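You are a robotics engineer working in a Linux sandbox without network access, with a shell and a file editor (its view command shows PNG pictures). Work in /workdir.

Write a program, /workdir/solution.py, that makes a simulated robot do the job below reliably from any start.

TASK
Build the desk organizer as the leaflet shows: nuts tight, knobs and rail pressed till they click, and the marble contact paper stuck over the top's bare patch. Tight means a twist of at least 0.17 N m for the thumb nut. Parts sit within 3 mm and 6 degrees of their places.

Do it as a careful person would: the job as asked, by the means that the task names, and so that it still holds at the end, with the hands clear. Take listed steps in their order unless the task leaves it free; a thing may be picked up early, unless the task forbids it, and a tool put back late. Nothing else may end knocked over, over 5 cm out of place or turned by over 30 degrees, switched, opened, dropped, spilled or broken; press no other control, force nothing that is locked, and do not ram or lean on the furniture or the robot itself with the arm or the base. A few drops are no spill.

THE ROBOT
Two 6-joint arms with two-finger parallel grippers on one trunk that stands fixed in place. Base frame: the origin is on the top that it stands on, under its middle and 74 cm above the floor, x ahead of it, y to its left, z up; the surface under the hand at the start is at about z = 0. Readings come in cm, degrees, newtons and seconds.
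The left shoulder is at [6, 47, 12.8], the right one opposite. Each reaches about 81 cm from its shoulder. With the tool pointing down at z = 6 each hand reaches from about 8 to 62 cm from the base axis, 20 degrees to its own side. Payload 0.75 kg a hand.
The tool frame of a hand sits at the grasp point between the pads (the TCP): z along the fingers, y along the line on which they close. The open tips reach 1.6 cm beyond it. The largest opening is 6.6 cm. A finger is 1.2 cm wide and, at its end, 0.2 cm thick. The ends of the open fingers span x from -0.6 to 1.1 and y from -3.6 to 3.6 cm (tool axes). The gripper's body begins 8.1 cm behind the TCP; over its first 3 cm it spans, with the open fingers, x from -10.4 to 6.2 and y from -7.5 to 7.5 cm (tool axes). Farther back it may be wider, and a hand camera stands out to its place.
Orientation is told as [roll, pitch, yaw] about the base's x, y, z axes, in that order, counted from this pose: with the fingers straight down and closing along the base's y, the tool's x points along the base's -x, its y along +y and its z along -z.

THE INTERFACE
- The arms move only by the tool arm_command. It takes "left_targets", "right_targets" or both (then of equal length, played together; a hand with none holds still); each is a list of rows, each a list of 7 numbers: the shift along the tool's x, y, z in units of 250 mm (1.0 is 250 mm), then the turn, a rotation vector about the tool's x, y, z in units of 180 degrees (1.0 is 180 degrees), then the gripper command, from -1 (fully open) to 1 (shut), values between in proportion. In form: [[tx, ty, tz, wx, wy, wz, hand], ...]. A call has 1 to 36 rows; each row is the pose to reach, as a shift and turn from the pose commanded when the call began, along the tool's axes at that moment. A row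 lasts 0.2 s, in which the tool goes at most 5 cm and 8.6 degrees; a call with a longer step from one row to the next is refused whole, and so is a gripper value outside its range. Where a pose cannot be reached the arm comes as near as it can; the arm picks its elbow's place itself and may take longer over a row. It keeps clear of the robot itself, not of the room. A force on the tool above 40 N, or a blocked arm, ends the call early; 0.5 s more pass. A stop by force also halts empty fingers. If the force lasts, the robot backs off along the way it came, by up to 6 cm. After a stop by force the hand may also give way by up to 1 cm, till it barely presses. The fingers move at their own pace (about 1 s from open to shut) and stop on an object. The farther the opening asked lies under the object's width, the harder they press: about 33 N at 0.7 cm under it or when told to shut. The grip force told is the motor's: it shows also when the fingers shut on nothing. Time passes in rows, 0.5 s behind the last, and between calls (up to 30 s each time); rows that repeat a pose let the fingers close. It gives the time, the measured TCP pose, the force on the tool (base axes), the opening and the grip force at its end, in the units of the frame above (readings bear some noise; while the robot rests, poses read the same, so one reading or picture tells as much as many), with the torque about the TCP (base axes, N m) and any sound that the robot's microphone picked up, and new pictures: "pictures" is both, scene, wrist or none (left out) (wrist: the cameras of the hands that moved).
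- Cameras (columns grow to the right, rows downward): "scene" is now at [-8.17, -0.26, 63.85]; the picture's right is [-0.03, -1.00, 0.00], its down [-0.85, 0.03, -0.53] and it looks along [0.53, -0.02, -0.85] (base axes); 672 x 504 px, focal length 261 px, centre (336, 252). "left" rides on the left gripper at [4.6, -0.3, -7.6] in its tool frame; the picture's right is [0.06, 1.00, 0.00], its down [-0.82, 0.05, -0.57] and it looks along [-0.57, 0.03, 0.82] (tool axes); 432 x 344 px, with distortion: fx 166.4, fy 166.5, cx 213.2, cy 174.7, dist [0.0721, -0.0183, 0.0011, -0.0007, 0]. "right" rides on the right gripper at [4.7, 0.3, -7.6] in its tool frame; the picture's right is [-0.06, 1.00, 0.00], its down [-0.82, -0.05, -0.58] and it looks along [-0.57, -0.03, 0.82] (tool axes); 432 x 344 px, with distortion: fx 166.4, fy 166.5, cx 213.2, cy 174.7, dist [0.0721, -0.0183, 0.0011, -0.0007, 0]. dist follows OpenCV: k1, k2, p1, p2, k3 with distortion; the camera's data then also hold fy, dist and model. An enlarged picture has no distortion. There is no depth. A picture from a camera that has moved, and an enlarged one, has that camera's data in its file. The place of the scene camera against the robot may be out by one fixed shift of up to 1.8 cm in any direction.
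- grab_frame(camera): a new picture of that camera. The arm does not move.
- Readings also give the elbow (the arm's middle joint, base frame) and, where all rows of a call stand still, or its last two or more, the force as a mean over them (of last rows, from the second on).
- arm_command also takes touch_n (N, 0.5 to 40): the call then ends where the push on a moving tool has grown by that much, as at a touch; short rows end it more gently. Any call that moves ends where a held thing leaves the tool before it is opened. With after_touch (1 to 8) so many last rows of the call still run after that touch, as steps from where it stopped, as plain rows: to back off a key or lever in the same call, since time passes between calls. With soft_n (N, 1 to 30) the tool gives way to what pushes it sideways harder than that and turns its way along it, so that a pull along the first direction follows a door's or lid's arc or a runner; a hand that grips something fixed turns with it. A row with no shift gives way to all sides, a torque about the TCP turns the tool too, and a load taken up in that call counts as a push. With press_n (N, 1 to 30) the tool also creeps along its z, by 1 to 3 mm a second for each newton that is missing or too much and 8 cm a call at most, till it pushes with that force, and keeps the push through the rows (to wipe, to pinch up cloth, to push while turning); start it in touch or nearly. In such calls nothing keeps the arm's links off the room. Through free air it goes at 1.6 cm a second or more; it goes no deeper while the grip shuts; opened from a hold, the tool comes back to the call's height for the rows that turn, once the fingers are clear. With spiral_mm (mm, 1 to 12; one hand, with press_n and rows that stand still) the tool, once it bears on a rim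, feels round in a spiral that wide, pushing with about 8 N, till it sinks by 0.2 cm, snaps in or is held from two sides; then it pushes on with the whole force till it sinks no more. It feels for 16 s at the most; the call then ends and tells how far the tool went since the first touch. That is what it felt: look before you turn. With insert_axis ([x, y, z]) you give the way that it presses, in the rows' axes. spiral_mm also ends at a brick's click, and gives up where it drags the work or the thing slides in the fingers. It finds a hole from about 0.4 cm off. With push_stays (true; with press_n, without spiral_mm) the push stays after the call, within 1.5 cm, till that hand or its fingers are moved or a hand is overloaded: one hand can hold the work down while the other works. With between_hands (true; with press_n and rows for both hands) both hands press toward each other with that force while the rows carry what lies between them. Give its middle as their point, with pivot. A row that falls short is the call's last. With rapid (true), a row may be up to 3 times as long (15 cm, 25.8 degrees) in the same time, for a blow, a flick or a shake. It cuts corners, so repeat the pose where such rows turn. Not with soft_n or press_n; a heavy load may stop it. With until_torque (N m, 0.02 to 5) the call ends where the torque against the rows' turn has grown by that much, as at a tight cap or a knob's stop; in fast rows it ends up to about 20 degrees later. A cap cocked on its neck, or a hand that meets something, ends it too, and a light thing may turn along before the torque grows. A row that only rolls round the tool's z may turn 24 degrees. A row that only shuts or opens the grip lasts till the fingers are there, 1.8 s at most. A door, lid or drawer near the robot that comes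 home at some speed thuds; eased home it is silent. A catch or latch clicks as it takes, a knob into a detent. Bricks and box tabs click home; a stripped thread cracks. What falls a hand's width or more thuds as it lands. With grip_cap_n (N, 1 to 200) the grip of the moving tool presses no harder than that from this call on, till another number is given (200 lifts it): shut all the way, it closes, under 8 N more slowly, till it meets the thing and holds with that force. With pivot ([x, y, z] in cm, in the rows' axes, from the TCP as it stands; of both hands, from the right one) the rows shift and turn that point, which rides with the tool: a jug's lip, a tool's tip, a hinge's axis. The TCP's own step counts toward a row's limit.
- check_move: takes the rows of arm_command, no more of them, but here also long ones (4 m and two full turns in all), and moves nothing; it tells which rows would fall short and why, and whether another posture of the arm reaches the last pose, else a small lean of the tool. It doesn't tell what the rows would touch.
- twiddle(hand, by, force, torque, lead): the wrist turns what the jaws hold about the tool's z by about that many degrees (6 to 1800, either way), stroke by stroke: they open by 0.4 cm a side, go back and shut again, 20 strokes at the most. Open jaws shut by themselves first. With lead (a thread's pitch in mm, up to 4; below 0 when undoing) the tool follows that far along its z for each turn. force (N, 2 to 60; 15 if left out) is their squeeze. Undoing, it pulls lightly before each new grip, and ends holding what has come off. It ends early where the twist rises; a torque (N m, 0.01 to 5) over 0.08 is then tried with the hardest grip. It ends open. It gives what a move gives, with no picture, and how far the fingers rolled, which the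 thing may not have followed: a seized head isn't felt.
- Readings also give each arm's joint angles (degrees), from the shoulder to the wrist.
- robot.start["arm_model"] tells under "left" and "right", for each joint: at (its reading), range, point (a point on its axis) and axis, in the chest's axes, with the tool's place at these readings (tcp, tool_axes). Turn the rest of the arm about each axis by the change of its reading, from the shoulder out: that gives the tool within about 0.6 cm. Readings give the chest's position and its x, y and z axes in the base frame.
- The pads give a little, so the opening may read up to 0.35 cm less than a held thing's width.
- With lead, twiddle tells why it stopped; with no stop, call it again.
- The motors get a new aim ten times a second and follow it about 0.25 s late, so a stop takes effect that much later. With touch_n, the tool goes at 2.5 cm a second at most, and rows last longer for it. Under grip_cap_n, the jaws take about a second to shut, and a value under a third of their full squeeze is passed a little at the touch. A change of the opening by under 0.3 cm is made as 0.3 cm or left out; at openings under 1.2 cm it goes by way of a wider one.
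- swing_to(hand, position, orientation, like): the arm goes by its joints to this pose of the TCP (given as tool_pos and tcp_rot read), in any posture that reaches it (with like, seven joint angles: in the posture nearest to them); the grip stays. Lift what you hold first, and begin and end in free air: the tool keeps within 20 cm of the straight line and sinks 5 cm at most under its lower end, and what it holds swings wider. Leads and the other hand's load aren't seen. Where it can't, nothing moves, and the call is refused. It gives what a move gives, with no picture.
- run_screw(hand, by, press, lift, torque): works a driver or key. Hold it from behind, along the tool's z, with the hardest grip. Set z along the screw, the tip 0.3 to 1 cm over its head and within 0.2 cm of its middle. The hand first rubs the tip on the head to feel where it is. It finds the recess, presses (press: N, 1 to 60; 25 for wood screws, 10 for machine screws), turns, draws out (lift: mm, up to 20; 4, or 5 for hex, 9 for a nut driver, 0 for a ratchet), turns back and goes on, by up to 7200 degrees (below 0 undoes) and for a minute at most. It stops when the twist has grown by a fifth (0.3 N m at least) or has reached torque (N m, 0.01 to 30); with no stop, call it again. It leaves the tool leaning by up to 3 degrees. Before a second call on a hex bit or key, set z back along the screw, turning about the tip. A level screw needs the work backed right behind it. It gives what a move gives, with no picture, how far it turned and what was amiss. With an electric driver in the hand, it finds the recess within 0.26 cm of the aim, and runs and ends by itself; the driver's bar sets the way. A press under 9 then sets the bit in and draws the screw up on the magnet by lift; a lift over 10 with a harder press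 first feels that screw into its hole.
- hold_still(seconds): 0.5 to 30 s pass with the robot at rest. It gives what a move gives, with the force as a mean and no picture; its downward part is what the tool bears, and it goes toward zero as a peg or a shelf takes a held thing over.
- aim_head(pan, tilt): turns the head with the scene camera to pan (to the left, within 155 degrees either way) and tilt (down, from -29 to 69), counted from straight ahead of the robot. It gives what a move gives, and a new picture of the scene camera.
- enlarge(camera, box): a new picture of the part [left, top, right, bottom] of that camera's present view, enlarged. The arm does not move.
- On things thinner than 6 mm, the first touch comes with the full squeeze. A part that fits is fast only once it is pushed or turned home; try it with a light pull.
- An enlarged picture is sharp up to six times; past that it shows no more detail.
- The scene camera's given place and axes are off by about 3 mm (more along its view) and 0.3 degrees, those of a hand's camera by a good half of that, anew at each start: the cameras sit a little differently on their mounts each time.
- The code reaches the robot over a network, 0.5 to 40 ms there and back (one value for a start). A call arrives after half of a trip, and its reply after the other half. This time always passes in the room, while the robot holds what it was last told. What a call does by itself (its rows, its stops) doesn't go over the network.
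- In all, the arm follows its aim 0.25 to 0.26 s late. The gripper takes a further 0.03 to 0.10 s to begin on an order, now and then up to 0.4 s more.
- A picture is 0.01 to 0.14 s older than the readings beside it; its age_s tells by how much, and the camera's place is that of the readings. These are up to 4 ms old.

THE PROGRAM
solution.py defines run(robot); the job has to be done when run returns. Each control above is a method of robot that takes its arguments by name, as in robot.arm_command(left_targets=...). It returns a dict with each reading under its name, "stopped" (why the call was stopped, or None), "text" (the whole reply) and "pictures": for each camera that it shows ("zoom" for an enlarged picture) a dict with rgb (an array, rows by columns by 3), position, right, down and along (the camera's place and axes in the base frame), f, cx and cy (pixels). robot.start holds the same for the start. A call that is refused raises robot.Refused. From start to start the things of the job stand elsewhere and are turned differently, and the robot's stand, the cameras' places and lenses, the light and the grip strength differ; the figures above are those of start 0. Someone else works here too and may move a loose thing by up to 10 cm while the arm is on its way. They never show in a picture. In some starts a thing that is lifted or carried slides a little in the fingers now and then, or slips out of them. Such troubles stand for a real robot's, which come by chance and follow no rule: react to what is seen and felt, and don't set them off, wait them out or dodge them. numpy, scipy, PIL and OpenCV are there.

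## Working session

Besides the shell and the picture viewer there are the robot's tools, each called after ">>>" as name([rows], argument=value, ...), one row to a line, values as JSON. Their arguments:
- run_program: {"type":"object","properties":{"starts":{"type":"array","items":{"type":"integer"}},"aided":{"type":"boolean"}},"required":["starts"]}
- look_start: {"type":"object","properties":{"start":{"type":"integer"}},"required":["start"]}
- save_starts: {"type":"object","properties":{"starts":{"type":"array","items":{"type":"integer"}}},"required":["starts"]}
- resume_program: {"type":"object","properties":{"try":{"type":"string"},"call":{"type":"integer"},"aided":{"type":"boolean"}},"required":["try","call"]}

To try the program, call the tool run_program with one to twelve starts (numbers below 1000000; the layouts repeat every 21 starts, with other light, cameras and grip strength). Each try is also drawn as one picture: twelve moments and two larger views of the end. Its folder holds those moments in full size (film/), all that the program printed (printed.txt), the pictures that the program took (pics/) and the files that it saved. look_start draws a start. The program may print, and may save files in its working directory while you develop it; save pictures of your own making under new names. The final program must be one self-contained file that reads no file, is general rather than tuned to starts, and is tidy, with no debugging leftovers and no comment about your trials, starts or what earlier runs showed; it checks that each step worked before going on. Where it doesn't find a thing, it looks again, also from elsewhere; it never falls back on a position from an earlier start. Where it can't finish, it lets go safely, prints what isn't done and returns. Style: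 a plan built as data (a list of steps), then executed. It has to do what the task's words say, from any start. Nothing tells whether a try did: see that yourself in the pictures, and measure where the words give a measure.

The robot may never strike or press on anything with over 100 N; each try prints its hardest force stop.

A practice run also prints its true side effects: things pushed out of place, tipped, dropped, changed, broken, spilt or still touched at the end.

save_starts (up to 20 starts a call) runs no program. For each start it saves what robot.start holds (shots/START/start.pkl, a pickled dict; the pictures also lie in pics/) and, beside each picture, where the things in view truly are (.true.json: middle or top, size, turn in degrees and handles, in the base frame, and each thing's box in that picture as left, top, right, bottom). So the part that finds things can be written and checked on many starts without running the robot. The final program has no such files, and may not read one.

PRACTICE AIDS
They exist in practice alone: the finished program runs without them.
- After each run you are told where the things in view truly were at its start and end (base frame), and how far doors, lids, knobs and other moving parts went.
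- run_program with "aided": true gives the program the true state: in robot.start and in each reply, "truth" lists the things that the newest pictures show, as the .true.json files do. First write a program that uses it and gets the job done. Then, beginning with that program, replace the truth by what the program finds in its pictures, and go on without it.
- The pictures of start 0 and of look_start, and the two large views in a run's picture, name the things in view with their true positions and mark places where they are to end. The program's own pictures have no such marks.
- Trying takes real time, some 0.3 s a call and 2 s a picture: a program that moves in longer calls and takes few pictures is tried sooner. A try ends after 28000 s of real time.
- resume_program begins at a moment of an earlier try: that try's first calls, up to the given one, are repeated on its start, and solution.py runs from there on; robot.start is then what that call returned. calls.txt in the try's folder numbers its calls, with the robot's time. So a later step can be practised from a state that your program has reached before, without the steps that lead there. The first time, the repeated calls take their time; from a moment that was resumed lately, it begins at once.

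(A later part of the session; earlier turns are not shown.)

```bash
cd /workdir; cat src/h_steps.py
```

```text
from g_skills import *


# ----------------------------------------------------------------------------
# The steps of the leaflet.
# ----------------------------------------------------------------------------

TIGHT = 0.17
ROLL_FRICTION = 0.13


def survey(desk, _kind, _seat):
    """Finds the things on the desk, and calibrates the cameras and the arms on the base."""
    for arm in desk.arms:
        arm.swing(Arm.REST)
    desk.scene = desk.robot.aim_head(pan=0, tilt=55)["pictures"]["scene"]
    desk.parts = [desk.base]
    view = desk.overview()
    find_base(desk, view)
    desk.calibrate([])
    view.pose = desk.scene_pose()
    hunt(desk, view, [None], THINGS)
    desk.fixtures += [(pose(bag.pose[:3, 3]) @ place, half) for bag in desk.of_kind("bag") for place, half in SURROUNDINGS]
    desk.calibrate(desk.arms)
    if not desk.measure([desk.look(desk.base.corners())], {desk.base: 0.2}, 0.75):
        raise Trouble("the base has moved")


def best_base_pose(desk):
    """Where the base had best stand so that the arms can bring every part to it."""
    model = copy.copy(desk)
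    model.base, roof = Part("base", desk.base.pose), Part("top", np.eye(4), TOP_SEAT)
    model.parts = furniture = desk.of_kind(*FURNITURE)
    places, halves = zip(*model.blocks(), *desk.fixtures)
    jobs = [(step, part, all_stops(model, part, take_site(part), desk.arms, 9.0))
            for step in PLAN if step.bring in (fit_wall, fit_top, lay_paper, fit_rail) for part in desk.of_kind(step.kind)[:1]]

    def guess(T):
        room = distances(desk.base.corners(T), places, halves).min()
        return norm([(T[0, 3] - 30) / 5, (T[1, 3] - 1) / 8]) + 2 * ramp(room, 2.5, 0) ** 2 + 30 * (room < 0.7)

    def trial(T):
        model.parts = [*furniture, model.base, roof]
        model.set_base(T)
        fronts = [all_stops(model, Part(step.kind, lifted(T, 99)), seat_site(step.kind, T @ step.seat), desk.arms, 0.0)
                  for step in PLAN if step.bring in (fit_drawer, fit_knob)]
        costs = [stops[0].cost / 2 if stops else 25 for stops in fronts]
        for step, part, takes in jobs:
            model.parts = [*furniture, model.base] + [roof] * (step.kind not in PANELS)
            # The base creeps while the walls go in, and there is little room to spare for the top.
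            creeps = [flat_pose(k, 1.2, -1.5 * k) for k in (-1, 1)] if step.kind == "top" else spins(1)
            cost = max(direct_leg(model, part, takes, seat_site(step.kind, T @ creep @ step.seat))[0] for creep in creeps)
            costs.append(min(cost, 9 if step.kind == "rail" else 25))
        note('trial', T[:2, 3], yaw_of(T), np.array(costs))
        return sum(costs) + (0 if T is desk.base.pose else 4 + guess(T) / 2 + abs(yaw_of(T) + 90) / 20)

    options = [(trial(desk.base.pose) + 20 * (abs(wrap(yaw_of(desk.base.pose) + 70)) > 45), desk.base.pose)]
    for yaw in (-90, -75, -60, -45) if options[0][0] > 16 else ():
        T = min((flat_pose(x, y, yaw) for x in range(18, 35) for y in range(-12, 9)), key=guess)
        options.append((trial(T), T))
    return min(options, key=lambda option: option[0])[1]


def set_out_base(desk, kind, _seat):
    target = best_base_pose(desk)
    if target is not desk.base.pose:
        set_down(desk, *fetch(desk, kind, seat_site(kind, target)))
    desk.clear_view()
    if not desk.measure([desk.look(desk.base.corners(), border=2)], {desk.base: 1.5}):
        raise Trouble("the base is not where it was put")


def fit_wall(desk, kind, seat):
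    """Dips one corner into the slot, draws it against the slot's side and then its end, and lowers the other corner."""
    job = Fitting(desk, kind, desk.base, seat)
    arm, half = job.arm, SHAPES[kind].boxes[0][1]
    signs = np.array([-1 if apply(job.stop.hold.tool, PAD)[0] > 0.5 else 1, np.sign(job.stop.spin[1, 1]), 1])
    corner = half * signs * [1, 1, -1]

    def tipped(x, y, z, lean, dip):
        return (pose(signs * [x, y, z + SLOT_DEPTH]) @ turn_about(corner, EY, signs[0] * dip)
                @ turn_about(corner, EX, -signs[1] * lean))

    # The long back panel turns level in the fingers as it goes down, so there the hand keeps some of its dip.
    dip, (inset, slide, kept) = 4, (-0.3, 0.5, 0.0) if kind == "upright" else (-0.2, 0.55, 2.0)
    arm.move(job.tool(tipped(-0.45, inset, 1.5, WALL_LEAN, dip)), rest=1)
    job.watch(job.part.corners(shift(z=0.8)), job.place[:3, 1])
    for beyond, farther in ((0.3, 0.0), (0.45, 0.3), (0.2, -0.1), (0.35, 0.5)):
        for doubt, height in ((1.3, 0.5), (0.3, 0.2)):
            job.look(doubt)
            job.line_up(tipped(-0.45, inset, height, WALL_LEAN, dip), 0.08, point=corner)
        job.line_up(tipped(-0.45, inset, -0.22, WALL_LEAN, dip), 0.15, 1.5, corner)
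        note('    way', 'dipped', (job.offset(corner) - SLOT_DEPTH * EZ) * signs)
        way = [(-0.45, beyond, -0.5, WALL_LEAN, dip)] * 2 + [(-0.45, 0.15, -0.6, 1, dip)]
        way += [(slide + farther, 0, -0.5, 0, dip), (slide + farther, 0, -0.6 - 0.1 * kept, 0, (dip + kept) / 2)]
        way += [(x, 0, z - 0.2 * kept, 0, kept) for x, z in ((0.3, -0.8), (0.1, -0.95), (0.1, -0.7))]
        for point in way:
            arm.move(job.tool(tipped(*point)), speed=2)
            note('    way', point, (job.offset(corner) - SLOT_DEPTH * EZ) * signs)
        desk.put(job.part, job.part.pose @ twist(twist_of(inv(job.part.pose) @ job.place) * [0, 0, 1, 0, 1, 0]))
        job.look(0.25, least=0.8)
        note('  down', job.offset(corner) * signs, job.offset(corner * [-1, 1, 1]) * signs)
        if max(job.offset(corner * [k, 1, 1])[2] for k in (-1, 1)) < 0.35:
            return job.let_go()
        TRUTH(desk, kind)
        arm.move(lifted(arm.tool, 1.5), job.tool(tipped(-0.45, inset, 1.0, WALL_LEAN, dip)), rest=1, speed=4)
    raise Trouble(f"the {kind} does not go into its slot")


def dab(desk, top, spots, depth=0.4):
    """Presses the shut fingertips on these spots of the top, one after the other."""
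    middle = np.append(np.mean(spots, axis=0), 0.4)
    moves = [pose(top.pose[:3, :3] @ (np.append(spot, 0.4) - middle)) for spot in spots]
    stop = reach_for(desk, top, touches(middle, -EZ, (0, 12, 24)),
                     [pose(1.15 * move[:3, 3] + EZ) for move in sorted(moves, key=lambda move: -norm(move[:3, 3]))[:4]])
    desk.measure([desk.look(top.corners(), eye) for eye in (stop.arm, None)], {desk.base: 0.6} | ({top: 0.5} if top.seat[2, 3] > ROOF - 0.2 else {}))
    stop.arm.move(*(lifted(move @ top.pose @ stop.hold.tool, height) for move in moves
                    for height in (0.6, 0.6, -depth, -depth, 0.6)), stop.arm.exit, speed=9, rest=1)
    return [desk.look(top.corners(), eye) for eye in (stop.arm, None)]


def fit_top(desk, kind, seat):
    """Threads the top onto the studs, front edge down, and lets it slide off the fingers."""
    job = Fitting(desk, kind, desk.base, seat)
    job.arm.move(job.tool(shift(z=3.0) @ turn(EX, 8)), rest=1)
    job.watch(np.vstack([job.part.corners(shift(z=2.0)), desk.base.corners(inv(seat))]), job.place[:3, 0])
    job.eyes = [job.helper, None] if job.helper in job.eyes else [None]
    job.look(1.3)
    for radius in (0.08, 0.25, 0.4):
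        job.line_up(shift(z=2.1) @ turn(EX, 8), 0.05, 0.3)
        job.look()
        job.line_up(shift(z=2.1) @ turn(EX, 8), 0.05, 0.3)
        circle = [pose(apply(spin, [radius, 0, 1.5])) @ turn(EX, 8) for spin in spins(8)]
        way = [shift(z=1.5) @ turn(EX, 8), *circle, shift(z=1.15) @ turn(EX, 10)]
        job.arm.move(*(job.tool(move) for move in way), speed=2)
        job.look(0.5)
        note('  studs', [job.offset(k * STUD_X * EX).round(2) for k in (-1, 1)])
        if max(job.offset(k * STUD_X * EX)[2] for k in (-1, 1)) < 1.6:
            return job.let_go(shift(z=0.4))
        job.arm.move(lifted(job.arm.tool, 1.2), speed=3, rest=1)
        job.look(0.8)
    raise Trouble("the top does not go onto the studs")


def seat_top(desk, kind, seat):
    top = desk.seated(kind, seat)
    TRUTH(desk, kind)
    views = dab(desk, top, [(0, 2), (-5, 0), (5, 0)], 0.5 + (top.seat - seat)[2, 3])
    desk.put(top, desk.base.pose @ seat)
    desk.measure(views, {desk.base: 0.4, top: 0.4})


def regrip(arm, middle, angle):
    """Takes hold of a nut anew, with the wrist rolled to this angle."""
    if arm.width < 2.1:
        raise Trouble("the fingers came off the nut")
    arm.grip(NUT_HOLD.opening)
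    arm.roll(angle - arm.rolled)
    arm.settle(frame(middle, -EZ, arm.tool[:3, 1]), np.zeros(3), tolerance(EZ, 0.1, 0.15, 1.5), 3)
    if arm.grip(0.0) < 2.1:
        raise Trouble("the fingers missed the nut")


def wind(arm, strokes):
    """Turns the nut between the fingers clockwise, in short bites once it resists. Tells whether it came up tight."""
    middle, free, bites = arm.tool[:3, 3].copy(), [ROLL_FRICTION] * 5, []
    for _ in range(strokes):
        regrip(arm, middle, 90 * (len(bites) % 2) - 160)
        middle[2] = max(middle[2] - 0.07, ROOF + NUT_HOLD.tool[2, 3] - 0.1)
        if bites:
            middle[:2] = arm.tool[:2, 3]
        while arm.rolled < 125:
            torque = arm.roll(21 if bites and bites[-1] > 1.5 * TIGHT else 39.5)[arm.name + "_torque"][2]
            friction = min(np.median(free), 1.25 * ROLL_FRICTION)
            if torque > friction + 0.7 * TIGHT:
                bites.append(torque - friction)
                note('  bite', arm.name, arm.rolled, np.median(free), bites[-1], arm.width, arm.tool[:3, 3] - middle, arm.heard)
                break
            free = [*free, torque][:13]
        if np.greater(bites, 1.15 * TIGHT).sum() >= 6:
            return True
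    return False


def start_nut(desk, kind, seat):
    """Sets a nut on its stud and runs it most of the way down; one nut tightened alone would lever the top up."""
    job = Fitting(desk, kind, desk.base, seat)
    job.hover(STUD_TOP - ROOF + 0.2, border=5)
    job.feel_in(STUD_TOP - ROOF, 0.3)
    job.release(shift(z=0.2))
    wind(job.arm, 5)
    job.let_go(shift(z=0.2))


def tighten_nuts(desk, kind, _seat):
    """Each hand takes a nut. While one turns, the other holds the organizer, with its long side turned away."""
    nuts, angles = sorted(desk.of_kind(kind), key=lambda nut: -nut.pose[1, 3]), {}
    for arm, nut, other in zip(desk.arms, nuts, nuts[::-1]):
        desk.put(nut, pose(nut.pose[:3, 3]))
        reach_for(desk, nut, [NUT_HOLD], arms=[arm])
        desk.measure([desk.look(nut.corners(), eye, 5) for eye in (arm, None)], {desk.base: 0.5, nut: 0.5})
        x, y, _ = apply(inv(arm.tool), other.pose[:3, 3])
        arm.hold, angles[arm] = NUT_HOLD, np.clip(wrap(arm.rolled + np.degrees(np.arctan2(y, x))), -155, 155)
        arm.roll(angles[arm] - arm.rolled)
        T = frame(apply(nut.pose, NUT_HOLD.tool[:3, 3]), -EZ, arm.tool[:3, 1])
        arm.exit = lifted(T, 3)
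        arm.move(T, speed=4)
        arm.settle(T, np.zeros(3), tolerance(EZ, 0.06, 0.1, 1.0))
        arm.grip(0.0)
    for arm, nut in zip(desk.arms, nuts):
        middle = np.append(arm.tool[:2, 3], ROOF + NUT_HOLD.tool[2, 3])
        if not nut.fast:
            if not wind(arm, 25):
                raise Trouble("a nut does not come up tight")
            nut.fast, nut.seat[2, 3] = True, ROOF
            regrip(arm, middle, angles[arm])
    for arm, nut in zip(desk.arms, nuts):
        let_go(desk, arm, nut)


def lay_paper(desk, kind, seat):
    """Trails the sheet onto the top on its far edge, where the glue does not take, and keeps it in line while tipping it flat."""
    job = Fitting(desk, kind, desk.seated("top", TOP_SEAT), inv(TOP_SEAT) @ seat)
    arm = job.arm
    job.part.grasp = inv(lifted(job.stop.tool, -1.2)) @ job.place
    arm.move(*(job.tool(move) for move in TRAIL[::-1]), speed=6, rest=2)
    job.watch(job.part.corners(TRAIL[0]), EZ)
    job.eyes = [job.helper, None] if job.helper in job.eyes else [None]
    job.look(1.2)
    job.line_up(TRAIL[0], 0.05, 0.3, PAPER_EDGE)
    for angle in (13, 11, 9, 7, 5.2, 3.5):
        job.look()
        arm.take_stock()
        arm.move(job.tool(page(angle)), speed=1, rest=1)
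        note('   page', angle, job.offset(PAPER_EDGE), twist_of(inv(job.place) @ job.part.pose)[3:])
    for _ in range(3):
        job.look()
        if max(norm(job.offset(PAPER_EDGE + x * EX)[:2]) for x in (-7, 7)) < 0.17:
            break
        job.line_up(page(4), 0.05, 0.4, PAPER_EDGE)
    TRUTH(desk, kind)
    for angle in (1.5, -1.5):
        arm.take_stock()
        arm.move(job.tool(page(angle)), speed=0.6, rest=2)
        note('   page', angle, job.offset(PAPER_EDGE), twist_of(inv(job.place) @ job.part.pose)[3:])
    job.release()
    job.part.fast, job.host.shape = True, make_top()
    arm.opening, arm.exit = 1.2, None
    arm.move(lifted(arm.tool, 0.2), rest=3)
    arm.back_off(3.5)


def smooth_paper(desk, _kind, _seat):
    """Dabs the sheet down all over, from the middle outwards."""
    spots = [(side * x, PATCH_Y + y) for side in (-1, 1) for x in np.linspace(0.8, 7, 5) for y in (-1.8, 1.8)]
    dab(desk, desk.seated("top", TOP_SEAT), spots)


def fit_rail(desk, kind, seat):
    job = Fitting(desk, kind, desk.seated("top", TOP_SEAT), inv(TOP_SEAT) @ seat)
    job.hover(PEG + 0.2, angle=0.25)
    job.feel_in(PEG, 0.22, wiggle=0.6)
    job.part.fast = press(job.arm, PAD, -EZ, (8, 14))
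    job.let_go(shift(z=0.1))


def click_rail(desk, kind, seat):
    """The bar would slip in the fingers before the pegs click, so the shut tips press on its middle, crosswise."""
    rail = desk.seated(kind, seat)
    if rail.fast:
        return
    stop = reach_for(desk, rail, [hold for hold in touches([0, 0, 4.1], -EZ, (0, 12, 24)) if abs(hold.tool[1, 0]) > 0.97])
    arm, arm.heard = stop.arm, ""
    desk.measure([desk.look(rail.corners(), eye, 3) for eye in (arm, None)], {desk.base: 0.5, rail: 0.2})
    T = rail.pose @ stop.hold.tool
    arm.move(lifted(T, 0.5), speed=5)
    arm.settle(lifted(T, 0.3), TIP, tolerance(EZ, 0.07, 0.15, 1.5))
    arm.nudge(TIP, [-0.6 * EZ], tolerance(EZ, 0.03, 0.1, 2.0))
    rail.fast = press(arm, TIP, -EZ, (10, 17, 23, 28, 33, 38, 42))
    arm.back_off(3)
    if not rail.fast:
        raise Trouble("the rail did not click")
    desk.put(rail, desk.base.pose @ seat)


def fit_drawer(desk, kind, seat):
    """Steers one back corner into the bay, then the other, and slides the drawer in as far as the fingers allow."""
    job = Fitting(desk, kind, desk.base, seat)
    arm, corner = job.arm, np.array([3.5, 0, -4.85])
    arm.move(job.tool(shift(0, 0.5, 11.2)), rest=1)
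    job.watch(job.part.corners(shift(z=8)), EZ)
    job.look(0.8)

    def steered(x, z, yaw):
        return shift(x, 0.3, z) @ turn_about(corner, EY, yaw)

    job.line_up(steered(-0.45, 10.1, 5), 0.06, point=corner)
    job.look()
    entry = [steered(-0.45, 9.3, 5)] * 2 + [steered(0.4, 9.3, 5)] * 2 + [steered(0.3, 8.0, 3)]
    for way in (entry, [steered(0.05, 7.3, 0), inv(job.planned) @ job.stop.place]):
        arm.move(*(job.tool(move) for move in way), speed=3)
        job.look(0.6)
        if job.offset(corner)[2] > way[-1][2, 3] + 0.65:
            raise Trouble("the drawer caught on its bay")
    job.let_go(shift(z=job.offset()[2]))


def shut_drawer(desk, kind, seat):
    """Pushes with the fingertips: upright while the drawer is far out, then slanting to get under the top's edge."""
    drawer, outward = desk.seated(kind, seat), -desk.base.pose[:3, 1]
    for height, leans, short in ((0.2, (60, 70), 2.2), (-1.3, (40, 50, 60), -0.3)):
        out = (inv(seat) @ drawer.seat)[2, 3]
        if short > 0 and out < short + 1:
            continue
        way = [pose((max(short, 0) - out) * outward), pose(outward)]
        stop = reach_for(desk, drawer, touches([0, height, 4.85], -EZ, leans), way, lead=pose(outward))
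        desk.measure([desk.look(desk.base.corners(), eye) for eye in (stop.arm, None)], {desk.base: 0.5})
        T = desk.base.pose @ seat @ shift(z=short) @ stop.hold.tool
        stop.arm.move(pose(outward) @ drawer.pose @ stop.hold.tool, T, T, pose(outward) @ T, speed=4)
        stop.arm.back_off(3)
        desk.put(drawer, desk.base.pose @ seat @ shift(z=max(short + 0.3, 0)))


def fit_knob(desk, kind, seat):
    """Presses a knob into a drawer while the other hand holds the organizer down."""
    drawer, top = desk.seated("drawer", seat), desk.of_kind("top")[0]
    job = Fitting(desk, kind, drawer, shift(z=4.85 - PEG))
    job.eyes = [job.arm, job.helper, None]
    job.hover(PEG + 0.25, angle=1.0)
    stop = reach_for(desk, top, touches([seat[0, 3] - MIDDLE, 0.5, 0.4], -EZ, (0, 15, 30)), arms=[job.helper])
    job.helper.move(lifted(stop.tool, -0.1), speed=3)
    job.helper.push(TIP, -42 * EZ)
    job.look()
    job.line_up(shift(z=PEG + 0.2), 0.035, 1.0)
    job.feel_in(PEG, 0.2)
    job.part.fast = press(job.arm, job.part.grasp[:3, 3], -job.place[:3, 2], (6, 10, 14, 17, 20, 24, 28, 33))
    job.look()
    if not job.part.fast:
        raise Trouble("the knob did not click")
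    job.let_go()
    job.helper.move(job.helper.exit)


def fit_cup(desk, kind, seat):
    job = Fitting(desk, kind, desk.base, seat)
    job.hover(DECK - seat[2, 3] + 0.2)
    job.feel_in(DECK - seat[2, 3], 0.25)
    job.let_go()


# ----------------------------------------------------------------------------
# The plan, and its execution.
# ----------------------------------------------------------------------------

@dataclass
class Step:
    """bring takes a part of this kind to its seat on the base, finish does the rest; then it may be so many cm proud."""
    name: str
    kind: str = None
    seat: np.ndarray = None
    bring: object = None
    finish: object = None
    proud: float = 0.3


SIDES = (("left", -1), ("right", 1))
BAYS = [(side, shift(MIDDLE + 4 * k, -0.2, DECK + 2.35) @ turn(EX, 90)) for side, k in SIDES]
PLAN = [
    Step("look over the desk", finish=survey),
    Step("set out the base", "base", finish=set_out_base),
    *(Step(f"fit the {side} upright", "upright", flat_pose(MIDDLE + 8 * k, -0.4, -90 if k < 0 else 90, 3.8), fit_wall)
      for side, k in (("left", -1), ("middle", 0), ("right", 1))),
    Step("fit the back panel", "back", shift(MIDDLE, 4.9, 3.8), fit_wall),
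    Step("lay the top on", "top", TOP_SEAT, fit_top, seat_top),
    *(Step(f"start the {side} nut", "nut", shift(MIDDLE + k * STUD_X, 0, ROOF), start_nut, proud=1.2) for side, k in SIDES),
    Step("tighten the nuts", "nut", finish=tighten_nuts),
    Step("stick the paper over the patch", "paper", shift(MIDDLE, PATCH_Y, ROOF), lay_paper, smooth_paper),
    Step("press the rail in", "rail", shift(MIDDLE, RAIL_Y, ROOF - PEG), fit_rail, click_rail),
    *(Step(f"slide the {side} drawer in", "drawer", bay, fit_drawer, shut_drawer) for side, bay in BAYS),
    *(Step(f"press the {side} knob in", "knob", bay @ shift(z=4.85 - PEG), fit_knob) for side, bay in BAYS),
    Step("set the tall cup in", "tall cup", shift(12.5, 2.9, 1.0), fit_cup),
    Step("set the short cup in", "short cup", shift(12.5, -2.9, 1.0), fit_cup),
]


def misfit(part, seat):
    """How far a part is beside its seat and proud of it, and how much it is tilted."""
    off = inv(seat) @ part.seat
    return norm(off[:2, 3]), off[2, 3], angle_between(off[:3, 2], EZ)


def inspect(desk, step, proud):
    """Raises Trouble unless the step's part is seen in its seat. One that has missed it counts as loose again."""
    desk.clear_view()
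    part = desk.seated(step.kind, step.seat)
    believed, limits = part.seat, (0.3 if part.kind == "paper" else 0.45, proud, 3 + 10 * proud)
    views = [desk.look(part.corners(), border=6)]
    fine = desk.measure(views, {desk.base: 0.6, part: 0.5}) and np.less(misfit(part, step.seat), limits).all()
    note('  sits', part.kind, np.array(misfit(part, step.seat)), part.support)
    desk.put(part, desk.base.pose @ believed)
    if fine:
        return
    check_base(desk)
    views = [desk.look(part.corners(), border=6)]
    for arm in desk.nearest_arms(part.corners()):
        if desk.watch(arm, part.corners(), desk.base.pose[:3, 0 if part.kind == "upright" else 1]):
            views.append(desk.look(part.corners(), arm, 6))
            desk.retire(arm)
            break
    for seat, doubt in [(believed, 0.5)] + [(believed @ shift(z=out), 1.5) for out in (0, 2.5, 5)]:
        desk.put(part, desk.base.pose @ seat)
        if desk.measure(views, {desk.base: 0.6, part: doubt}):
            beside, above, tilt = misfit(part, step.seat)
            note('  sits2', part.kind, np.array(misfit(part, step.seat)), part.support)
            if np.less((beside, above, tilt), limits).all():
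                return
            if not part.fast and (beside > 0.6 or not step.finish):
                part.seat = None
            raise Trouble(f"the {part.kind} sits {10 * np.hypot(beside, above):.0f} mm and {tilt:.0f} degrees off its place")
    desk.put(part, desk.base.pose @ believed)
    if not part.fast:
        desk.lose(part)
        find(desk, part.kind)
        desk.parts += [part] * (missing(desk, part.kind) > 0)
    raise Trouble(f"the {part.kind} is not to be seen in its place")


def perform(desk, step):
    if step.kind:
        check_desk(desk)
    if step.bring and not desk.seated(step.kind, step.seat):
        step.bring(desk, step.kind, step.seat)
    if step.bring and step.finish and not desk.seated(step.kind, step.seat).fast:
        inspect(desk, step, 8.0)
    if step.finish:
        step.finish(desk, step.kind, step.seat)
    if step.bring:
        inspect(desk, step, step.proud)


def withdraw(desk):
    """Takes both hands out of the work, with whatever they still hold."""
    for arm in desk.arms:
        with contextlib.suppress(Trouble, desk.robot.Refused):
            if arm.held and arm.grip(0.0) < arm.hold.width / 2 - 0.1:
                desk.lose(arm.held)
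                arm.held = None
            if not arm.held and arm.opening == 0 and arm.width > 0.2:
                arm.grip(min(arm.width + 1.2, OPEN))
            if arm.exit is not None:
                arm.move(arm.exit, speed=4)
    with contextlib.suppress(Trouble, desk.robot.Refused):
        desk.clear_view()


def attempt(desk, step):
    """Tries a step a few times, in other postures where there are any. Gives what was wrong in the end, or None."""
    for arm in desk.arms:
        arm.shunned = []
    for tries in itertools.count(1):
        desk.last_stop = None
        try:
            return perform(desk, step)
        except (Trouble, ValueError, desk.robot.Refused) as flaw:
            FAILED(desk, step, flaw)
            part = step.bring and desk.seated(step.kind, step.seat)
            if tries >= (2 if part and part.fast else 7):
                return flaw
            if desk.last_stop:
                desk.last_stop.arm.shunned += [desk.last_stop.q] * (5 if isinstance(flaw, OutOfReach) else 1)
        finally:
            withdraw(desk)


def empty_hands(desk):
    """Puts down whatever the hands still hold."""
    for arm in desk.arms:
        if arm.held:
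            with contextlib.suppress(Trouble, desk.robot.Refused):
                park(desk, arm.held, [])
            withdraw(desk)


def run(robot):
    desk = Desk(robot)
    for k, step in enumerate(PLAN):
        flaw = attempt(desk, step)
        if flaw:
            print(f"Not done: {step.name} ({flaw}).")
        if flaw and not (step.bring and desk.seated(step.kind, step.seat)):
            empty_hands(desk)
            for later in PLAN[k + 1:]:
                print(f"Not done: {later.name}.")
            return


def SNAP(*_):
    pass


TRUTH = FAILED = SNAP
```

```bash
cd /workdir; cat src/g_skills.py src/f_plan.py
```

```text
from f_plan import *


# ----------------------------------------------------------------------------
# Taking parts up, carrying them, and lining them up with their seats.
# ----------------------------------------------------------------------------

def approach(desk, stop, T, opening=None):
    """Travels to a pose in free air next to a stop; the hand returns there if anything goes wrong."""
    desk.last_stop, path = stop, stop.arm.follow([T], stop.q)
    if path is None:
        raise OutOfReach(f"the {stop.arm.name} arm does not reach that far")
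    desk.travel(stop.arm, path[-1], opening, rest=1)
    stop.arm.exit = T


def pick(desk, part, stop):
    arm, hold = stop.arm, stop.hold
    desk.put(part, stop.place)
    desk.retire(arm.partner)
    approach(desk, stop, stop.tool @ shift(z=-8 if part is desk.base else -3.5), min(hold.opening + 1.5, OPEN))
    if not desk.measure([desk.look(part.corners(), eye, 1.5) for eye in (arm, None)], {part: 1.0}):
        if part is not desk.base:
            desk.lose(part)
            hunt(desk, desk.look(part.corners(), arm, 4), [arm, None], [part.kind])
        raise Trouble(f"the {part.kind} is not where it was")
    T = part.pose @ hold.tool
    arm.opening = hold.opening
    arm.move(T @ shift(z=-3), T, speed=6)
    arm.settle(T, PAD, tolerance(T[:3, 2], 0.08, 0.15, 0.7), 2)
    width = arm.grip(0.0)
    note('  gripped', part.kind, width, twist_of(inv(T) @ arm.tool))
    if abs(width - hold.width + 0.1) > 0.3:
        arm.grip(hold.opening)
        raise Trouble(f"the fingers missed the {part.kind}")
    part.grasp = twist(twist_of(inv(arm.tool) @ T) * [1, 0, 1, 0, 1, 0]) @ inv(hold.tool)
    if part is desk.base:
        part.grasp = turn_about(PAD, EX, -BASE_DROOP * hold.tool[1, 0]) @ part.grasp
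    part.seat, arm.held, arm.hold, arm.exit = None, part, hold, stop.way[-1] @ T
    arm.move(*(move @ T for move in stop.way), speed=6)


def let_go(desk, arm, part):
    """Opens the fingers, wider where there is room, and draws them back."""
    roomy = [opening for opening in np.minimum(arm.hold.opening + np.array([0.7, 1.4]), OPEN)
             if min(desk.clearances(arm, [arm.q], opening, but=[part]).values()) > 0.5]
    arm.held = arm.exit = None
    arm.grip(max(roomy, default=arm.hold.opening))
    arm.back_off(8 if part is desk.base else 3.5)


def set_down(desk, part, stop):
    arm = stop.arm
    approach(desk, stop, lifted(stop.tool, 7 if part is desk.base else 4))
    desk.measure([desk.look(part.corners(), eye, 1.5) for eye in (arm, None)], {part: 1.3})
    T = stop.place @ inv(part.grasp)
    arm.settle(lifted(T, 2), PAD, tolerance(EZ, 0.5, 0.5, 2), 2)
    arm.settle(lifted(T, 0.3), PAD, tolerance(EZ, 0.2, 0.1, 0.7), 3)
    arm.nudge(PAD, [-0.45 * EZ], tolerance(EZ, 0.03, 0.1, 0.7))
    let_go(desk, arm, part)
    desk.put(part, stop.place)


def work_space(place):
    """The box round the base, at this pose, that is to stay free of loose parts."""
    return place @ shift(y=-6), np.array([17.0, 15.0, 30.0])


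def present_hold(arm):
    """The hand's hold as it is after the part has slid in the fingers."""
    return arm.hold if arm.held.kind == "paper" else replace(arm.hold, tool=inv(arm.held.grasp))


def park(desk, part, avoid, holds=None, turns=None):
    """Puts a part, held or not, on a free spot outside these boxes."""
    arm = desk.holder(part)
    takes = [] if arm else [take for take in all_stops(desk, part, take_site(part, holds), desk.arms, 4) if not take.blockers]
    spots = free_spots(desk, part, [part.pose[:3, 3]], 20, avoid, turns)
    for limit, spot, take in itertools.product((5, 25), spots, takes[:10] or [None]):
        down = (take or arm) and best_stop(desk, take.arm if take else arm, part, take.hold if take else present_hold(arm), spot, limit)
        if down and not down.blockers:
            note('park', part.kind, part.pose[:2, 3], down.place[:2, 3])
            if take:
                pick(desk, part, take)
            return set_down(desk, part, down)
    raise Trouble(f"the {part.kind} cannot be put out of the way")


def fetch(desk, kind, site):
    """Gets a loose part of this kind into a hold in which it can be left at the site. Gives the part and that stop."""
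    avoid = [work_space(site.places[0] if kind == "base" else desk.base.pose)]
    for arm in desk.arms:
        if arm.held:
            fits = arm.held.kind == kind and arm.hold in site.holds
            leave = fits and best_stop(desk, arm, arm.held, present_hold(arm), site, 7.0 if kind in SMALL else 99.0)
            if leave and not leave.blockers:
                return arm.held, leave
            park(desk, arm.held, avoid)
    if not desk.loose(kind):
        find(desk, kind)
    for _ in range(8):
        astray = [part for part in desk.loose(kind) if gap(part.pose, site.places[0])[0] < 4]
        legs = [(*best_leg(desk, part, site), part) for part in astray or desk.loose(kind)]
        cost, take, leave, direct, part = min(legs, key=lambda leg: leg[0], default=[None] * 5)
        if take is None and part and part.toppled:
            turns = [turn(EZ, yaw) @ lifted(FALLEN[kind][0], 0.2) for yaw in (-90, -60, -120)]
            park(desk, part, [(desk.base.pose, [21, 12, 30]), (part.pose, [3, 3, 3])], RIGHTING[kind], turns)
            continue
        if take is None:
            desk.parts = [part for part in desk.parts if part is desk.base or part not in desk.loose(kind)]
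            desk.lost ^= {kind}
            raise Trouble(f"no {kind} is in sight and within reach")
        note('leg', kind, direct, take.arm.name, cost, take.hold.cost, take.q, leave.q, [p.kind for p in take.blockers + leave.blockers])
        if take.blockers or leave.blockers:
            park(desk, (take.blockers + leave.blockers)[0], avoid + take.shadow() + leave.shadow())
            continue
        pick(desk, part, take)
        if direct:
            return part, leave
        set_down(desk, part, leave)
    raise Trouble(f"the {kind} cannot be brought into a good hold")


def reach_for(desk, part, holds, way=(), arms=None, lead=np.eye(4)):
    """Brings an empty hand next to the easiest of these holds on a seated part, and gives that stop."""
    stops = all_stops(desk, part, Site([part.pose], list(way), holds, beside=bool(arms)), arms or desk.arms, 0.0)
    if not stops:
        raise Trouble(f"the {part.kind} is out of reach")
    stop = stops[0]
    note('reach', part.kind, stop.arm.name, stop.cost, stop.q, [p.kind for p in stop.blockers])
    if not arms:
        for blocker in stop.blockers:
            park(desk, blocker, [work_space(desk.base.pose), *stop.shadow()])
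        desk.retire(stop.arm.partner)
    approach(desk, stop, lead @ stop.tool @ shift(z=-3), stop.hold.opening)
    return stop


def press(arm, point, way, forces):
    """Pushes harder and harder till a snap has been heard, and eases off. Tells whether it has."""
    for force in forces:
        if "snap" not in arm.heard:
            reply = arm.push(point, force * way)
            note('  press', force, arm.tool[:3, 3], reply[arm.name + '_contact_force'], arm.heard)
    arm.push(point, 0 * way)
    return "snap" in arm.heard


class Fitting:
    """A part that is fetched and held before its seat on a host. Offsets count in the seat's axes."""

    def __init__(self, desk, kind, host, seat):
        site = seat_site(kind, host.pose @ seat)
        self.part, self.stop = fetch(desk, kind, site)
        self.desk, self.host, self.arm, self.seat = desk, host, self.stop.arm, seat @ self.stop.spin
        self.helper, self.eyes, self.planned, self.arm.heard = self.arm.partner, [self.arm, None], self.place, ""
        desk.retire(self.helper)
        approach(desk, self.stop, site.way[-1] @ self.stop.tool)

    @property
    def place(self):
        return self.host.pose @ self.seat

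    def tool(self, offset=np.eye(4)):
        return self.place @ offset @ inv(self.part.grasp)

    def offset(self, point=(0, 0, 0)):
        return apply(inv(self.place) @ self.part.pose, point) - point

    def watch(self, points, side):
        """Lets the other hand look on as well, if it can."""
        self.focus = apply(self.place, points)
        if self.desk.watch(self.helper, self.focus, side, beside=self.stop.path[:3]):
            self.eyes[1] = self.helper

    def look(self, doubt=0.3, border=3.5, least=FOUND):
        views = [self.desk.look(self.focus, eye, border) for eye in self.eyes]
        for doubt, least in ((doubt, least), (1.0, FOUND), (2.5, FOUND)):
            hosts = {self.host: 0.5 * doubt} if self.host.kind == "drawer" else {}
            if self.desk.measure(views, {self.desk.base: 0.5 * doubt, **hosts, self.part: doubt}, least):
                return note('  seen', twist_of(inv(self.place) @ self.part.pose))
        raise Trouble(f"the {self.part.kind} or its seat is not to be seen")

    def line_up(self, offset, across, angle=0.6, point=(0, 0, 0)):
        T = self.tool(offset)
        if gap(T, self.arm.tool)[0] > 0.35:
            self.arm.move(T, speed=5)
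        self.arm.settle(T, apply(self.part.grasp, point), tolerance(self.place[:3, 2], across, 0.1, angle))
        note('  lined', twist_of(inv(self.place @ offset) @ self.part.pose))

    def hover(self, height, across=0.035, angle=0.6, border=3.5):
        """Holds the part that high over its seat, lined up by eye."""
        self.arm.move(self.tool(shift(z=height + 0.8)), rest=1)
        self.watch(self.part.corners(shift(z=height)), self.place[:3, 0] if self.part.kind == "rail" else self.arm.tool[:3, 1])
        for doubt in (1.3, 0.3):
            self.look(doubt, border)
            self.line_up(shift(z=height), across, angle)

    def feel_in(self, rim, depth, wiggle=0.0):
        """Lowers the part along its z onto the rim of its hole and circles there till it has sunk by depth."""
        axes, tip = self.place[:3, :3], self.part.grasp[:3, 3]
        weights = tolerance(axes[:, 2], 0.03, 0.1, 0.3 if wiggle else 2.0)
        self.arm.nudge(tip, [axes[:, 2] * (rim - 0.5 - self.offset()[2])], weights)
        for radius in (0.2, 0.3, 0.4, 0.5):
            note('  feel', self.offset())
            if self.offset()[2] < rim - depth:
                break
            home = -self.offset() * [1, 1, 0] - 0.1 * EZ
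            angles = np.radians(np.arange(0, 361, 45))
            circle = [np.append(axes @ (home + radius * np.array([np.cos(a), np.sin(a), 0])),
                                wiggle * np.sin(2 * a) * axes[:, 2]) for a in angles]
            self.arm.nudge(tip, circle + [axes @ home], weights)
        note('  felt', self.offset())
        if self.offset()[2] > rim - depth:
            raise Trouble(f"the {self.part.kind} did not find its way in")

    def release(self, offset=np.eye(4)):
        """Notes that the part now rests on the organizer, this far from its seat."""
        self.arm.held = None
        self.part.seat = inv(self.desk.base.pose) @ self.place @ offset
        self.desk.set_base(self.desk.base.pose)

    def let_go(self, offset=np.eye(4)):
        self.release(offset)
        let_go(self.desk, self.arm, self.part)
from e_survey import *


# ----------------------------------------------------------------------------
# Ways to hold each part, and the choice among them.
# ----------------------------------------------------------------------------

@dataclass(eq=False)
class Hold:
    """The tool's pose in a part's frame, the part's width there, and how far the fingers open for it."""
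    tool: np.ndarray
    width: float
    opening: float
    cost: float


def fan(point, inward, closing, width, play, leans, cost=0.0):
    """Holds with the pads at a point of a part, leaning about the line on which they close."""
    return [Hold(frame(point, rotation(lean * closing) @ inward, side * closing) @ pose(-PAD), width,
                 min(width + play, OPEN), cost + (lean / 45) ** 2) for lean in leans for side in (-1, 1)]


def touches(point, way, leans):
    """Shut fingers with their tips on a point of a part, which they are to push along way."""
    holds = []
    for lean, spin, roll in itertools.product(leans, spins(12), spins(4)):
        T = frame(point, way, np.roll(way, 1)) @ spin @ turn(EY, lean) @ roll
        reach = 0.45 * abs(way @ T[:3, 0]) + 0.2 * abs(way @ T[:3, 1])
        holds.append(Hold(pose(-reach * way) @ T @ pose(-TIP), 0.0, 0.0, (lean / 45) ** 2))
    return holds


LEANS = range(-60, 61, 15)
BASE_DROOP = 2.6
WALL_LEAN = 18
NUT_HOLD = Hold(frame([0, 0, 2.2], -EZ, EY), 2.5, 3.8, 0.0)
HOLDS = {
    "base": fan([MIDDLE + STUD_X, 0, 2.8], -EZ, EX, 0.6, 2.0, [0]),
    "upright": [h for x in (-2.5, 0, 2.5) for h in fan([x, 0, 1.5], -EZ, EY, 0.8, 1.4, LEANS, 0.5 * abs(x))],
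    "back": [h for x in (-4, 4) for h in fan([x, 0, 1.8], -EZ, EY, 0.4, 0.9, LEANS)],
    "top": [h for x in (-5, -3.5, -2, 0, 4)
            for h in fan([x, 4.6, 0], -EY, EZ, 0.8, 0.8, (-45, -15, 0, 15, 30, 38, 45, 52, 60), 0.03 * x ** 2)],
    "nut": [NUT_HOLD] + fan([0, 0, 1.55], -EZ, EY, 2.5, 1.5, (15, 30, 42, 51), 0.5),
    "paper": [Hold(shift(6.3, 0, 0.15) @ turn(EY, -bend) @ flat_pose(0.8, -2.8, yaw) @ h.tool, 0.1, 1.4 + bend / 28,
                   ((yaw - 70) / 45) ** 2)
              for bend in (25, 35) for yaw in (45, 60, 75, 90, 105) for h in fan([0, 0, 0], EY, EZ, 0, 0, [0])],
    "rail": [h for x in (-4, 0, 4) for h in fan([x, 0, 3.8], -EZ, EY, 0.6, 1.6, LEANS, 0.2 * abs(x))]
    + [h for x in (-4, 0, 4) for k in (-1, 1) for lean in LEANS
       for h in fan([x, k * (0.8 * np.cos(np.radians(lean)) + 0.5 * np.sin(np.radians(abs(lean))) - 0.35), 3.8],
                    -k * EY, EZ, 0.6, 1.6, [lean], 1 + 0.2 * abs(x))]
    + [Hold(turn_about(3.8 * EZ, EX, roll) @ h.tool, 0.6, 1.6, 2 + 0.2 * abs(x)) for roll in (-14, 14)
       for x in (-4, 0, 4) for k in (-1, 1) for h in fan([x, 0.55 * k, 3.8], -k * EY, EZ, 0, 0, [0])],
    "drawer": fan([0, 0, 4.2], -EZ, EY, 4.7, 1.8, LEANS) + fan([0, 1.3, 4.4], -EY, EZ, 0.9, 1.2, range(-45, 46, 15))
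    + [h for x in (-3.3, 3.3) for h in fan([x, 0.8, 1.0], -EY, EX, 0.4, 1.4, (20, 30, 40), 1.5)],
    # It is best for the hand's camera to see a knob from the side.
    "knob": [h for side, leans, cost in ((-1, (20, 38, 45, 52, 58), 0), (1, (1, 20, 38, 44, 48), 1.5))
             for h in fan([0, 0, 2.15], -EZ, EY, 1.8, 1.5, leans, cost) if side * h.tool[2, 0] > 0],
    "tall cup": fan([0, 0, 7.6], -EZ, EY, 4.4, 1.2, range(0, 61, 15)),
    "short cup": fan([0, 0, 3.3], -EZ, EY, 4.4, 1.2, range(0, 61, 15)),
}
# A round part that has fallen awkwardly is taken like this, and laid down with its head towards the robot.
RIGHTING = {kind: fan([0, 0, foot], EZ, EY, width, 1.2, [45, 55]) + fan([0, 0, head], EZ, EY, HOLDS[kind][0].width, 1.2, [75, 90, 105])
            for kind, foot, width, head in (("nut", 0.4, 1.6, 1.6), ("knob", 0.8, 1.3, 2.15), ("tall cup", 2, 4.4, 4),
                                            ("short cup", 2, 4.4, 2))}
ALIKE = {kind: spins(24 if kind in ROUND else 2 if kind in ("upright", "back", "rail") else 1) for kind in SHAPES}
UP = [shift(z=1.5), shift(z=3.5)]


def page(angle):
    """The paper turned up about its far edge."""
    return turn_about(PAPER_EDGE, EX, -angle)


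# The hand peels the paper off its block by one end, and draws it onto the top from beyond the other end.
PEEL = [shift(-2, 0, 3.5), shift(-7.5, 0, 13), shift(-7.5, 0, 19)]
TRAIL = [page(15) @ shift(x, 0, z) @ turn_about(6.3 * EX, EY, flatter)
         for x, z, flatter in ((0, 0, 0), (-4, 2, 0), (-9, 5, 8), (-14, 8, 15), (-18, 9.5, 20), (-18, 17, 25))]
EXITS = {"base": [shift(z=3), shift(z=7)], "paper": PEEL}
# Where, counted from its seat, a part is let go, and the moves by which it comes there.
ENTRIES = {
    **dict.fromkeys(("upright", "back"), (spins(1), [shift(z=2.8) @ turn(EY, dip) @ turn_about(-2.8 * EZ, EX, -WALL_LEAN)
                                                     for dip in (-6, 6)] + [shift(z=3.5)])),
    "top": ([shift(z=1.2) @ turn(EX, 11)], UP),
    "paper": ([shift(-0.1 - steeper / 100, 0, 1.8) @ turn_about(6.3 * EX, EY, -steeper) for steeper in (0, 12, 24)], TRAIL),
    "drawer": ([shift(0, 0.15, out) for out in (4.0, 4.5, 6.2)], [shift(z=3.5), shift(z=7.5)]),
    "knob": (spins(1), [shift(z=1), shift(z=1.9)]),
}


@dataclass(eq=False)
class Site:
    """Poses in which a part may be taken or left, the best first, and the moves by which it goes from there."""
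    places: list
    way: list = field(default_factory=lambda: UP)
    holds: list = None
    beside: bool = False


def take_site(part, holds=None):
    return Site([part.pose], [part.pose @ move @ inv(part.pose) for move in EXITS.get(part.kind, ())] or UP, holds)


def seat_site(kind, place):
    offsets, way = ENTRIES.get(kind, (spins(1), UP))
    return Site([place @ offset for offset in offsets], [place @ move @ inv(place) for move in way],
                HOLDS[kind][:1 if kind == "nut" else None])


@dataclass(eq=False)
class Stop:
    """An arm with a part at the place where it takes or leaves it, and the loose parts that are in its way."""
    arm: Arm
    hold: Hold
    place: np.ndarray
    spin: np.ndarray
    way: list
    q: np.ndarray
    cost: float
    blockers: list = None
    path: list = None

    @property
    def tool(self):
        return self.place @ self.hold.tool

    def shadow(self):
        """Boxes over the part of the desk that the arm comes close to."""
        points = np.concatenate([self.arm.body(q, hand_points(OPEN)[0])[0] for q in self.path])
        cells = np.unique((points[points[:, 2] < 15, :2] / 4).round(), axis=0)
        return [(shift(*cell), np.array([5.0, 5.0, 40.0])) for cell in 4 * cells]


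def strain(arm, q):
    """How awkward a posture is: near a limit, stretched out, with a straight or twisted wrist, or like one that failed."""
    return (max(1 - arm.kin.slack(q) / 25, 0) + max(2.5 - q[2] / 20, 0) + max(2.5 - abs(q[4]) / 10, 0)
            + (q[3] / 130) ** 2 + (q[5] / 250) ** 2 + 0.5 * (q[4] < 0)
            + sum(3 * ramp(norm(q - other), 40, 10) for other in arm.shunned))


def best_stop(desk, arm, part, hold, site, limit):
    """The easiest way for an arm to have a part in this hold at a site, or None if all cost more than limit."""
    stops = [Stop(arm, hold, place @ spin, spin, site.way, q, strain(arm, q) + rank / len(site.places))
             for rank, place in enumerate(site.places) for spin in (ALIKE[part.kind] if hold.width else spins(1))
             for q in arm.postures(place @ spin @ hold.tool) if q[4] > 0 or part.kind != "paper"]
    best = None
    for stop in sorted(stops, key=lambda stop: stop.cost):
        if stop.cost >= limit:
            break
        path = stop.path = [stop.q]
        for T in [stop.tool @ shift(z=-3)] + [move @ stop.tool for move in stop.way]:
            path.append(None if path[-1] is None else arm.solve(T, path[-1], 100 if part.kind == "paper" else 60))
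        if path[-1] is None:
            continue
        stop.cost += 5 * ramp(min(q[2] for q in path), 36, 22) ** 2 + 2 * ramp(min(map(arm.kin.slack, path)), 15, 0) ** 2
        rooms = {}
        load = part.bulk(inv(hold.tool)) if part.seat is None and gap(stop.place, part.pose)[0] > 0.1 else None
        for piece in (path[:1], path[1:]):
            found = list(desk.clearances(arm, piece, hold.opening, None, [part], site.beside).items())
            if load is not None:
                fixed = [other for other in desk.parts if other is part or other.seat is not None or other.kind not in SMALL]
                loaded = desk.clearances(arm, piece, hold.opening, load, fixed, False)
                found += [(other, room - (other is not FIXED)) for other, room in loaded.items() if other]
            for other, room in found:
                rooms[other] = min(room, rooms.get(other, room))
            stop.blockers = [other for other, room in rooms.items() if room < 0.1]
            if not set(stop.blockers) <= set(desk.loose(*SMALL)):
                break
        else:
            stop.cost += 2 * ramp(min(room for room in rooms.values() if room >= 0.1), 0.9, 0.1) + 4 * len(stop.blockers)
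            stop.cost += 6 * ramp(rooms[FIXED], 2.0, 0.1) ** 2
            if stop.cost < limit:
                best, limit = stop, stop.cost - 0.15
    return best


def all_stops(desk, part, site, arms, leeway):
    """The best stop for each arm and hold, as far as it comes within leeway of the very best."""
    stops, limit = [], 18.0
    for hold, arm in itertools.product(sorted(site.holds or HOLDS[part.kind], key=lambda hold: hold.cost), arms):
        stop = hold.cost < limit and best_stop(desk, arm, part, hold, site, limit - hold.cost)
        if stop:
            stop.cost += hold.cost
            stops.append(stop)
            limit = min(limit, stop.cost + leeway)
    return sorted(stops, key=lambda stop: stop.cost)


def free_spots(desk, part, near, count, avoid=(), turns=None):
    """Sites on the bare desk where a part can be put down, those first that are nearest to all the points near."""
    spots = SPOTS + EZ
    places, halves = (np.array(column) for column in zip(*desk.blocks(part), *desk.fixtures, *avoid))
    rooms = np.array([distances(spot[None], places, halves).min() for spot in spots]) - np.ptp(BULK[part.kind], axis=0).min() / 2
    costs = np.max([norm(spots[:, :2] - point[:2], axis=1) for point in near], axis=0) + 10 * ramp(rooms, 8, 1)
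    turns = turns or [spin @ stance for stance in STANCES.get(part.kind, spins(1)) for spin in spins(1 if part.kind in ROUND else 18)]
    sites, open_ = [], (rooms > 2.3) & ~behind_boxes(spots, desk.scene_pose()[:3, 3], desk.blocks(part))
    while open_.any() and len(sites) < count:
        spot = spots[np.argmin(np.where(open_, costs, np.inf))]
        free = [T for T in shift(*spot[:2]) @ turns if distances(part.bulk(T), places, halves).min() > 2.0]
        sites += [Site(free)] if free else []
        open_ &= norm(spots - spot, axis=1) > (4 + len(sites) / 3 if free else 2)
    return sites


def direct_leg(desk, part, takes, end):
    """The cost of the best way from one of the takes straight to the end, and its two stops."""
    best = (25.0, None, None)
    for take in takes:
        leave = take.hold in end.holds and best_stop(desk, take.arm, part, take.hold, end, best[0] - take.cost - 0.15)
        if leave:
            best = (take.cost + leave.cost, take, leave)
    return best


def best_leg(desk, part, end):
    """The cost of taking a part to the end, the first two stops of that route, and whether they are all."""
    @functools.cache
    def spots(*arms):
        return free_spots(desk, part, [arm.kin.shoulder * [1, 0.25, 0] + 8 * EX for arm in arms], 8)

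    @functools.cache
    def halt(stop, spot, k=None):
        """A stop with the same arm and hold at a free spot, or at one of its places."""
        return best_stop(desk, stop.arm, part, stop.hold, spot if k is None else Site([spot.places[k]]), 4.0)

    takes = all_stops(desk, part, take_site(part), desk.arms, 9.0)
    best = (*direct_leg(desk, part, takes, end), True)
    leaves = all_stops(desk, part, end, desk.arms, 4.0) if best[0] > 4.5 and part.kind in (*SMALL, "base") else []
    for take, leave in sorted(itertools.product(takes, leaves), key=lambda pair: pair[0].cost + pair[1].cost):
        cost = take.cost + leave.cost + 3.0
        for spot in spots(take.arm, leave.arm) if cost + 1.5 < best[0] else ():
            for k in range(len(spot.places)) if cost + 1.5 < best[0] and halt(take, spot) and halt(leave, spot) else ():
                down = halt(leave, spot, k) and halt(take, spot, k)
                if down and cost + down.cost + halt(leave, spot, k).cost < best[0]:
                    best = (cost + down.cost + halt(leave, spot, k).cost, take, down, False)
    return best
```

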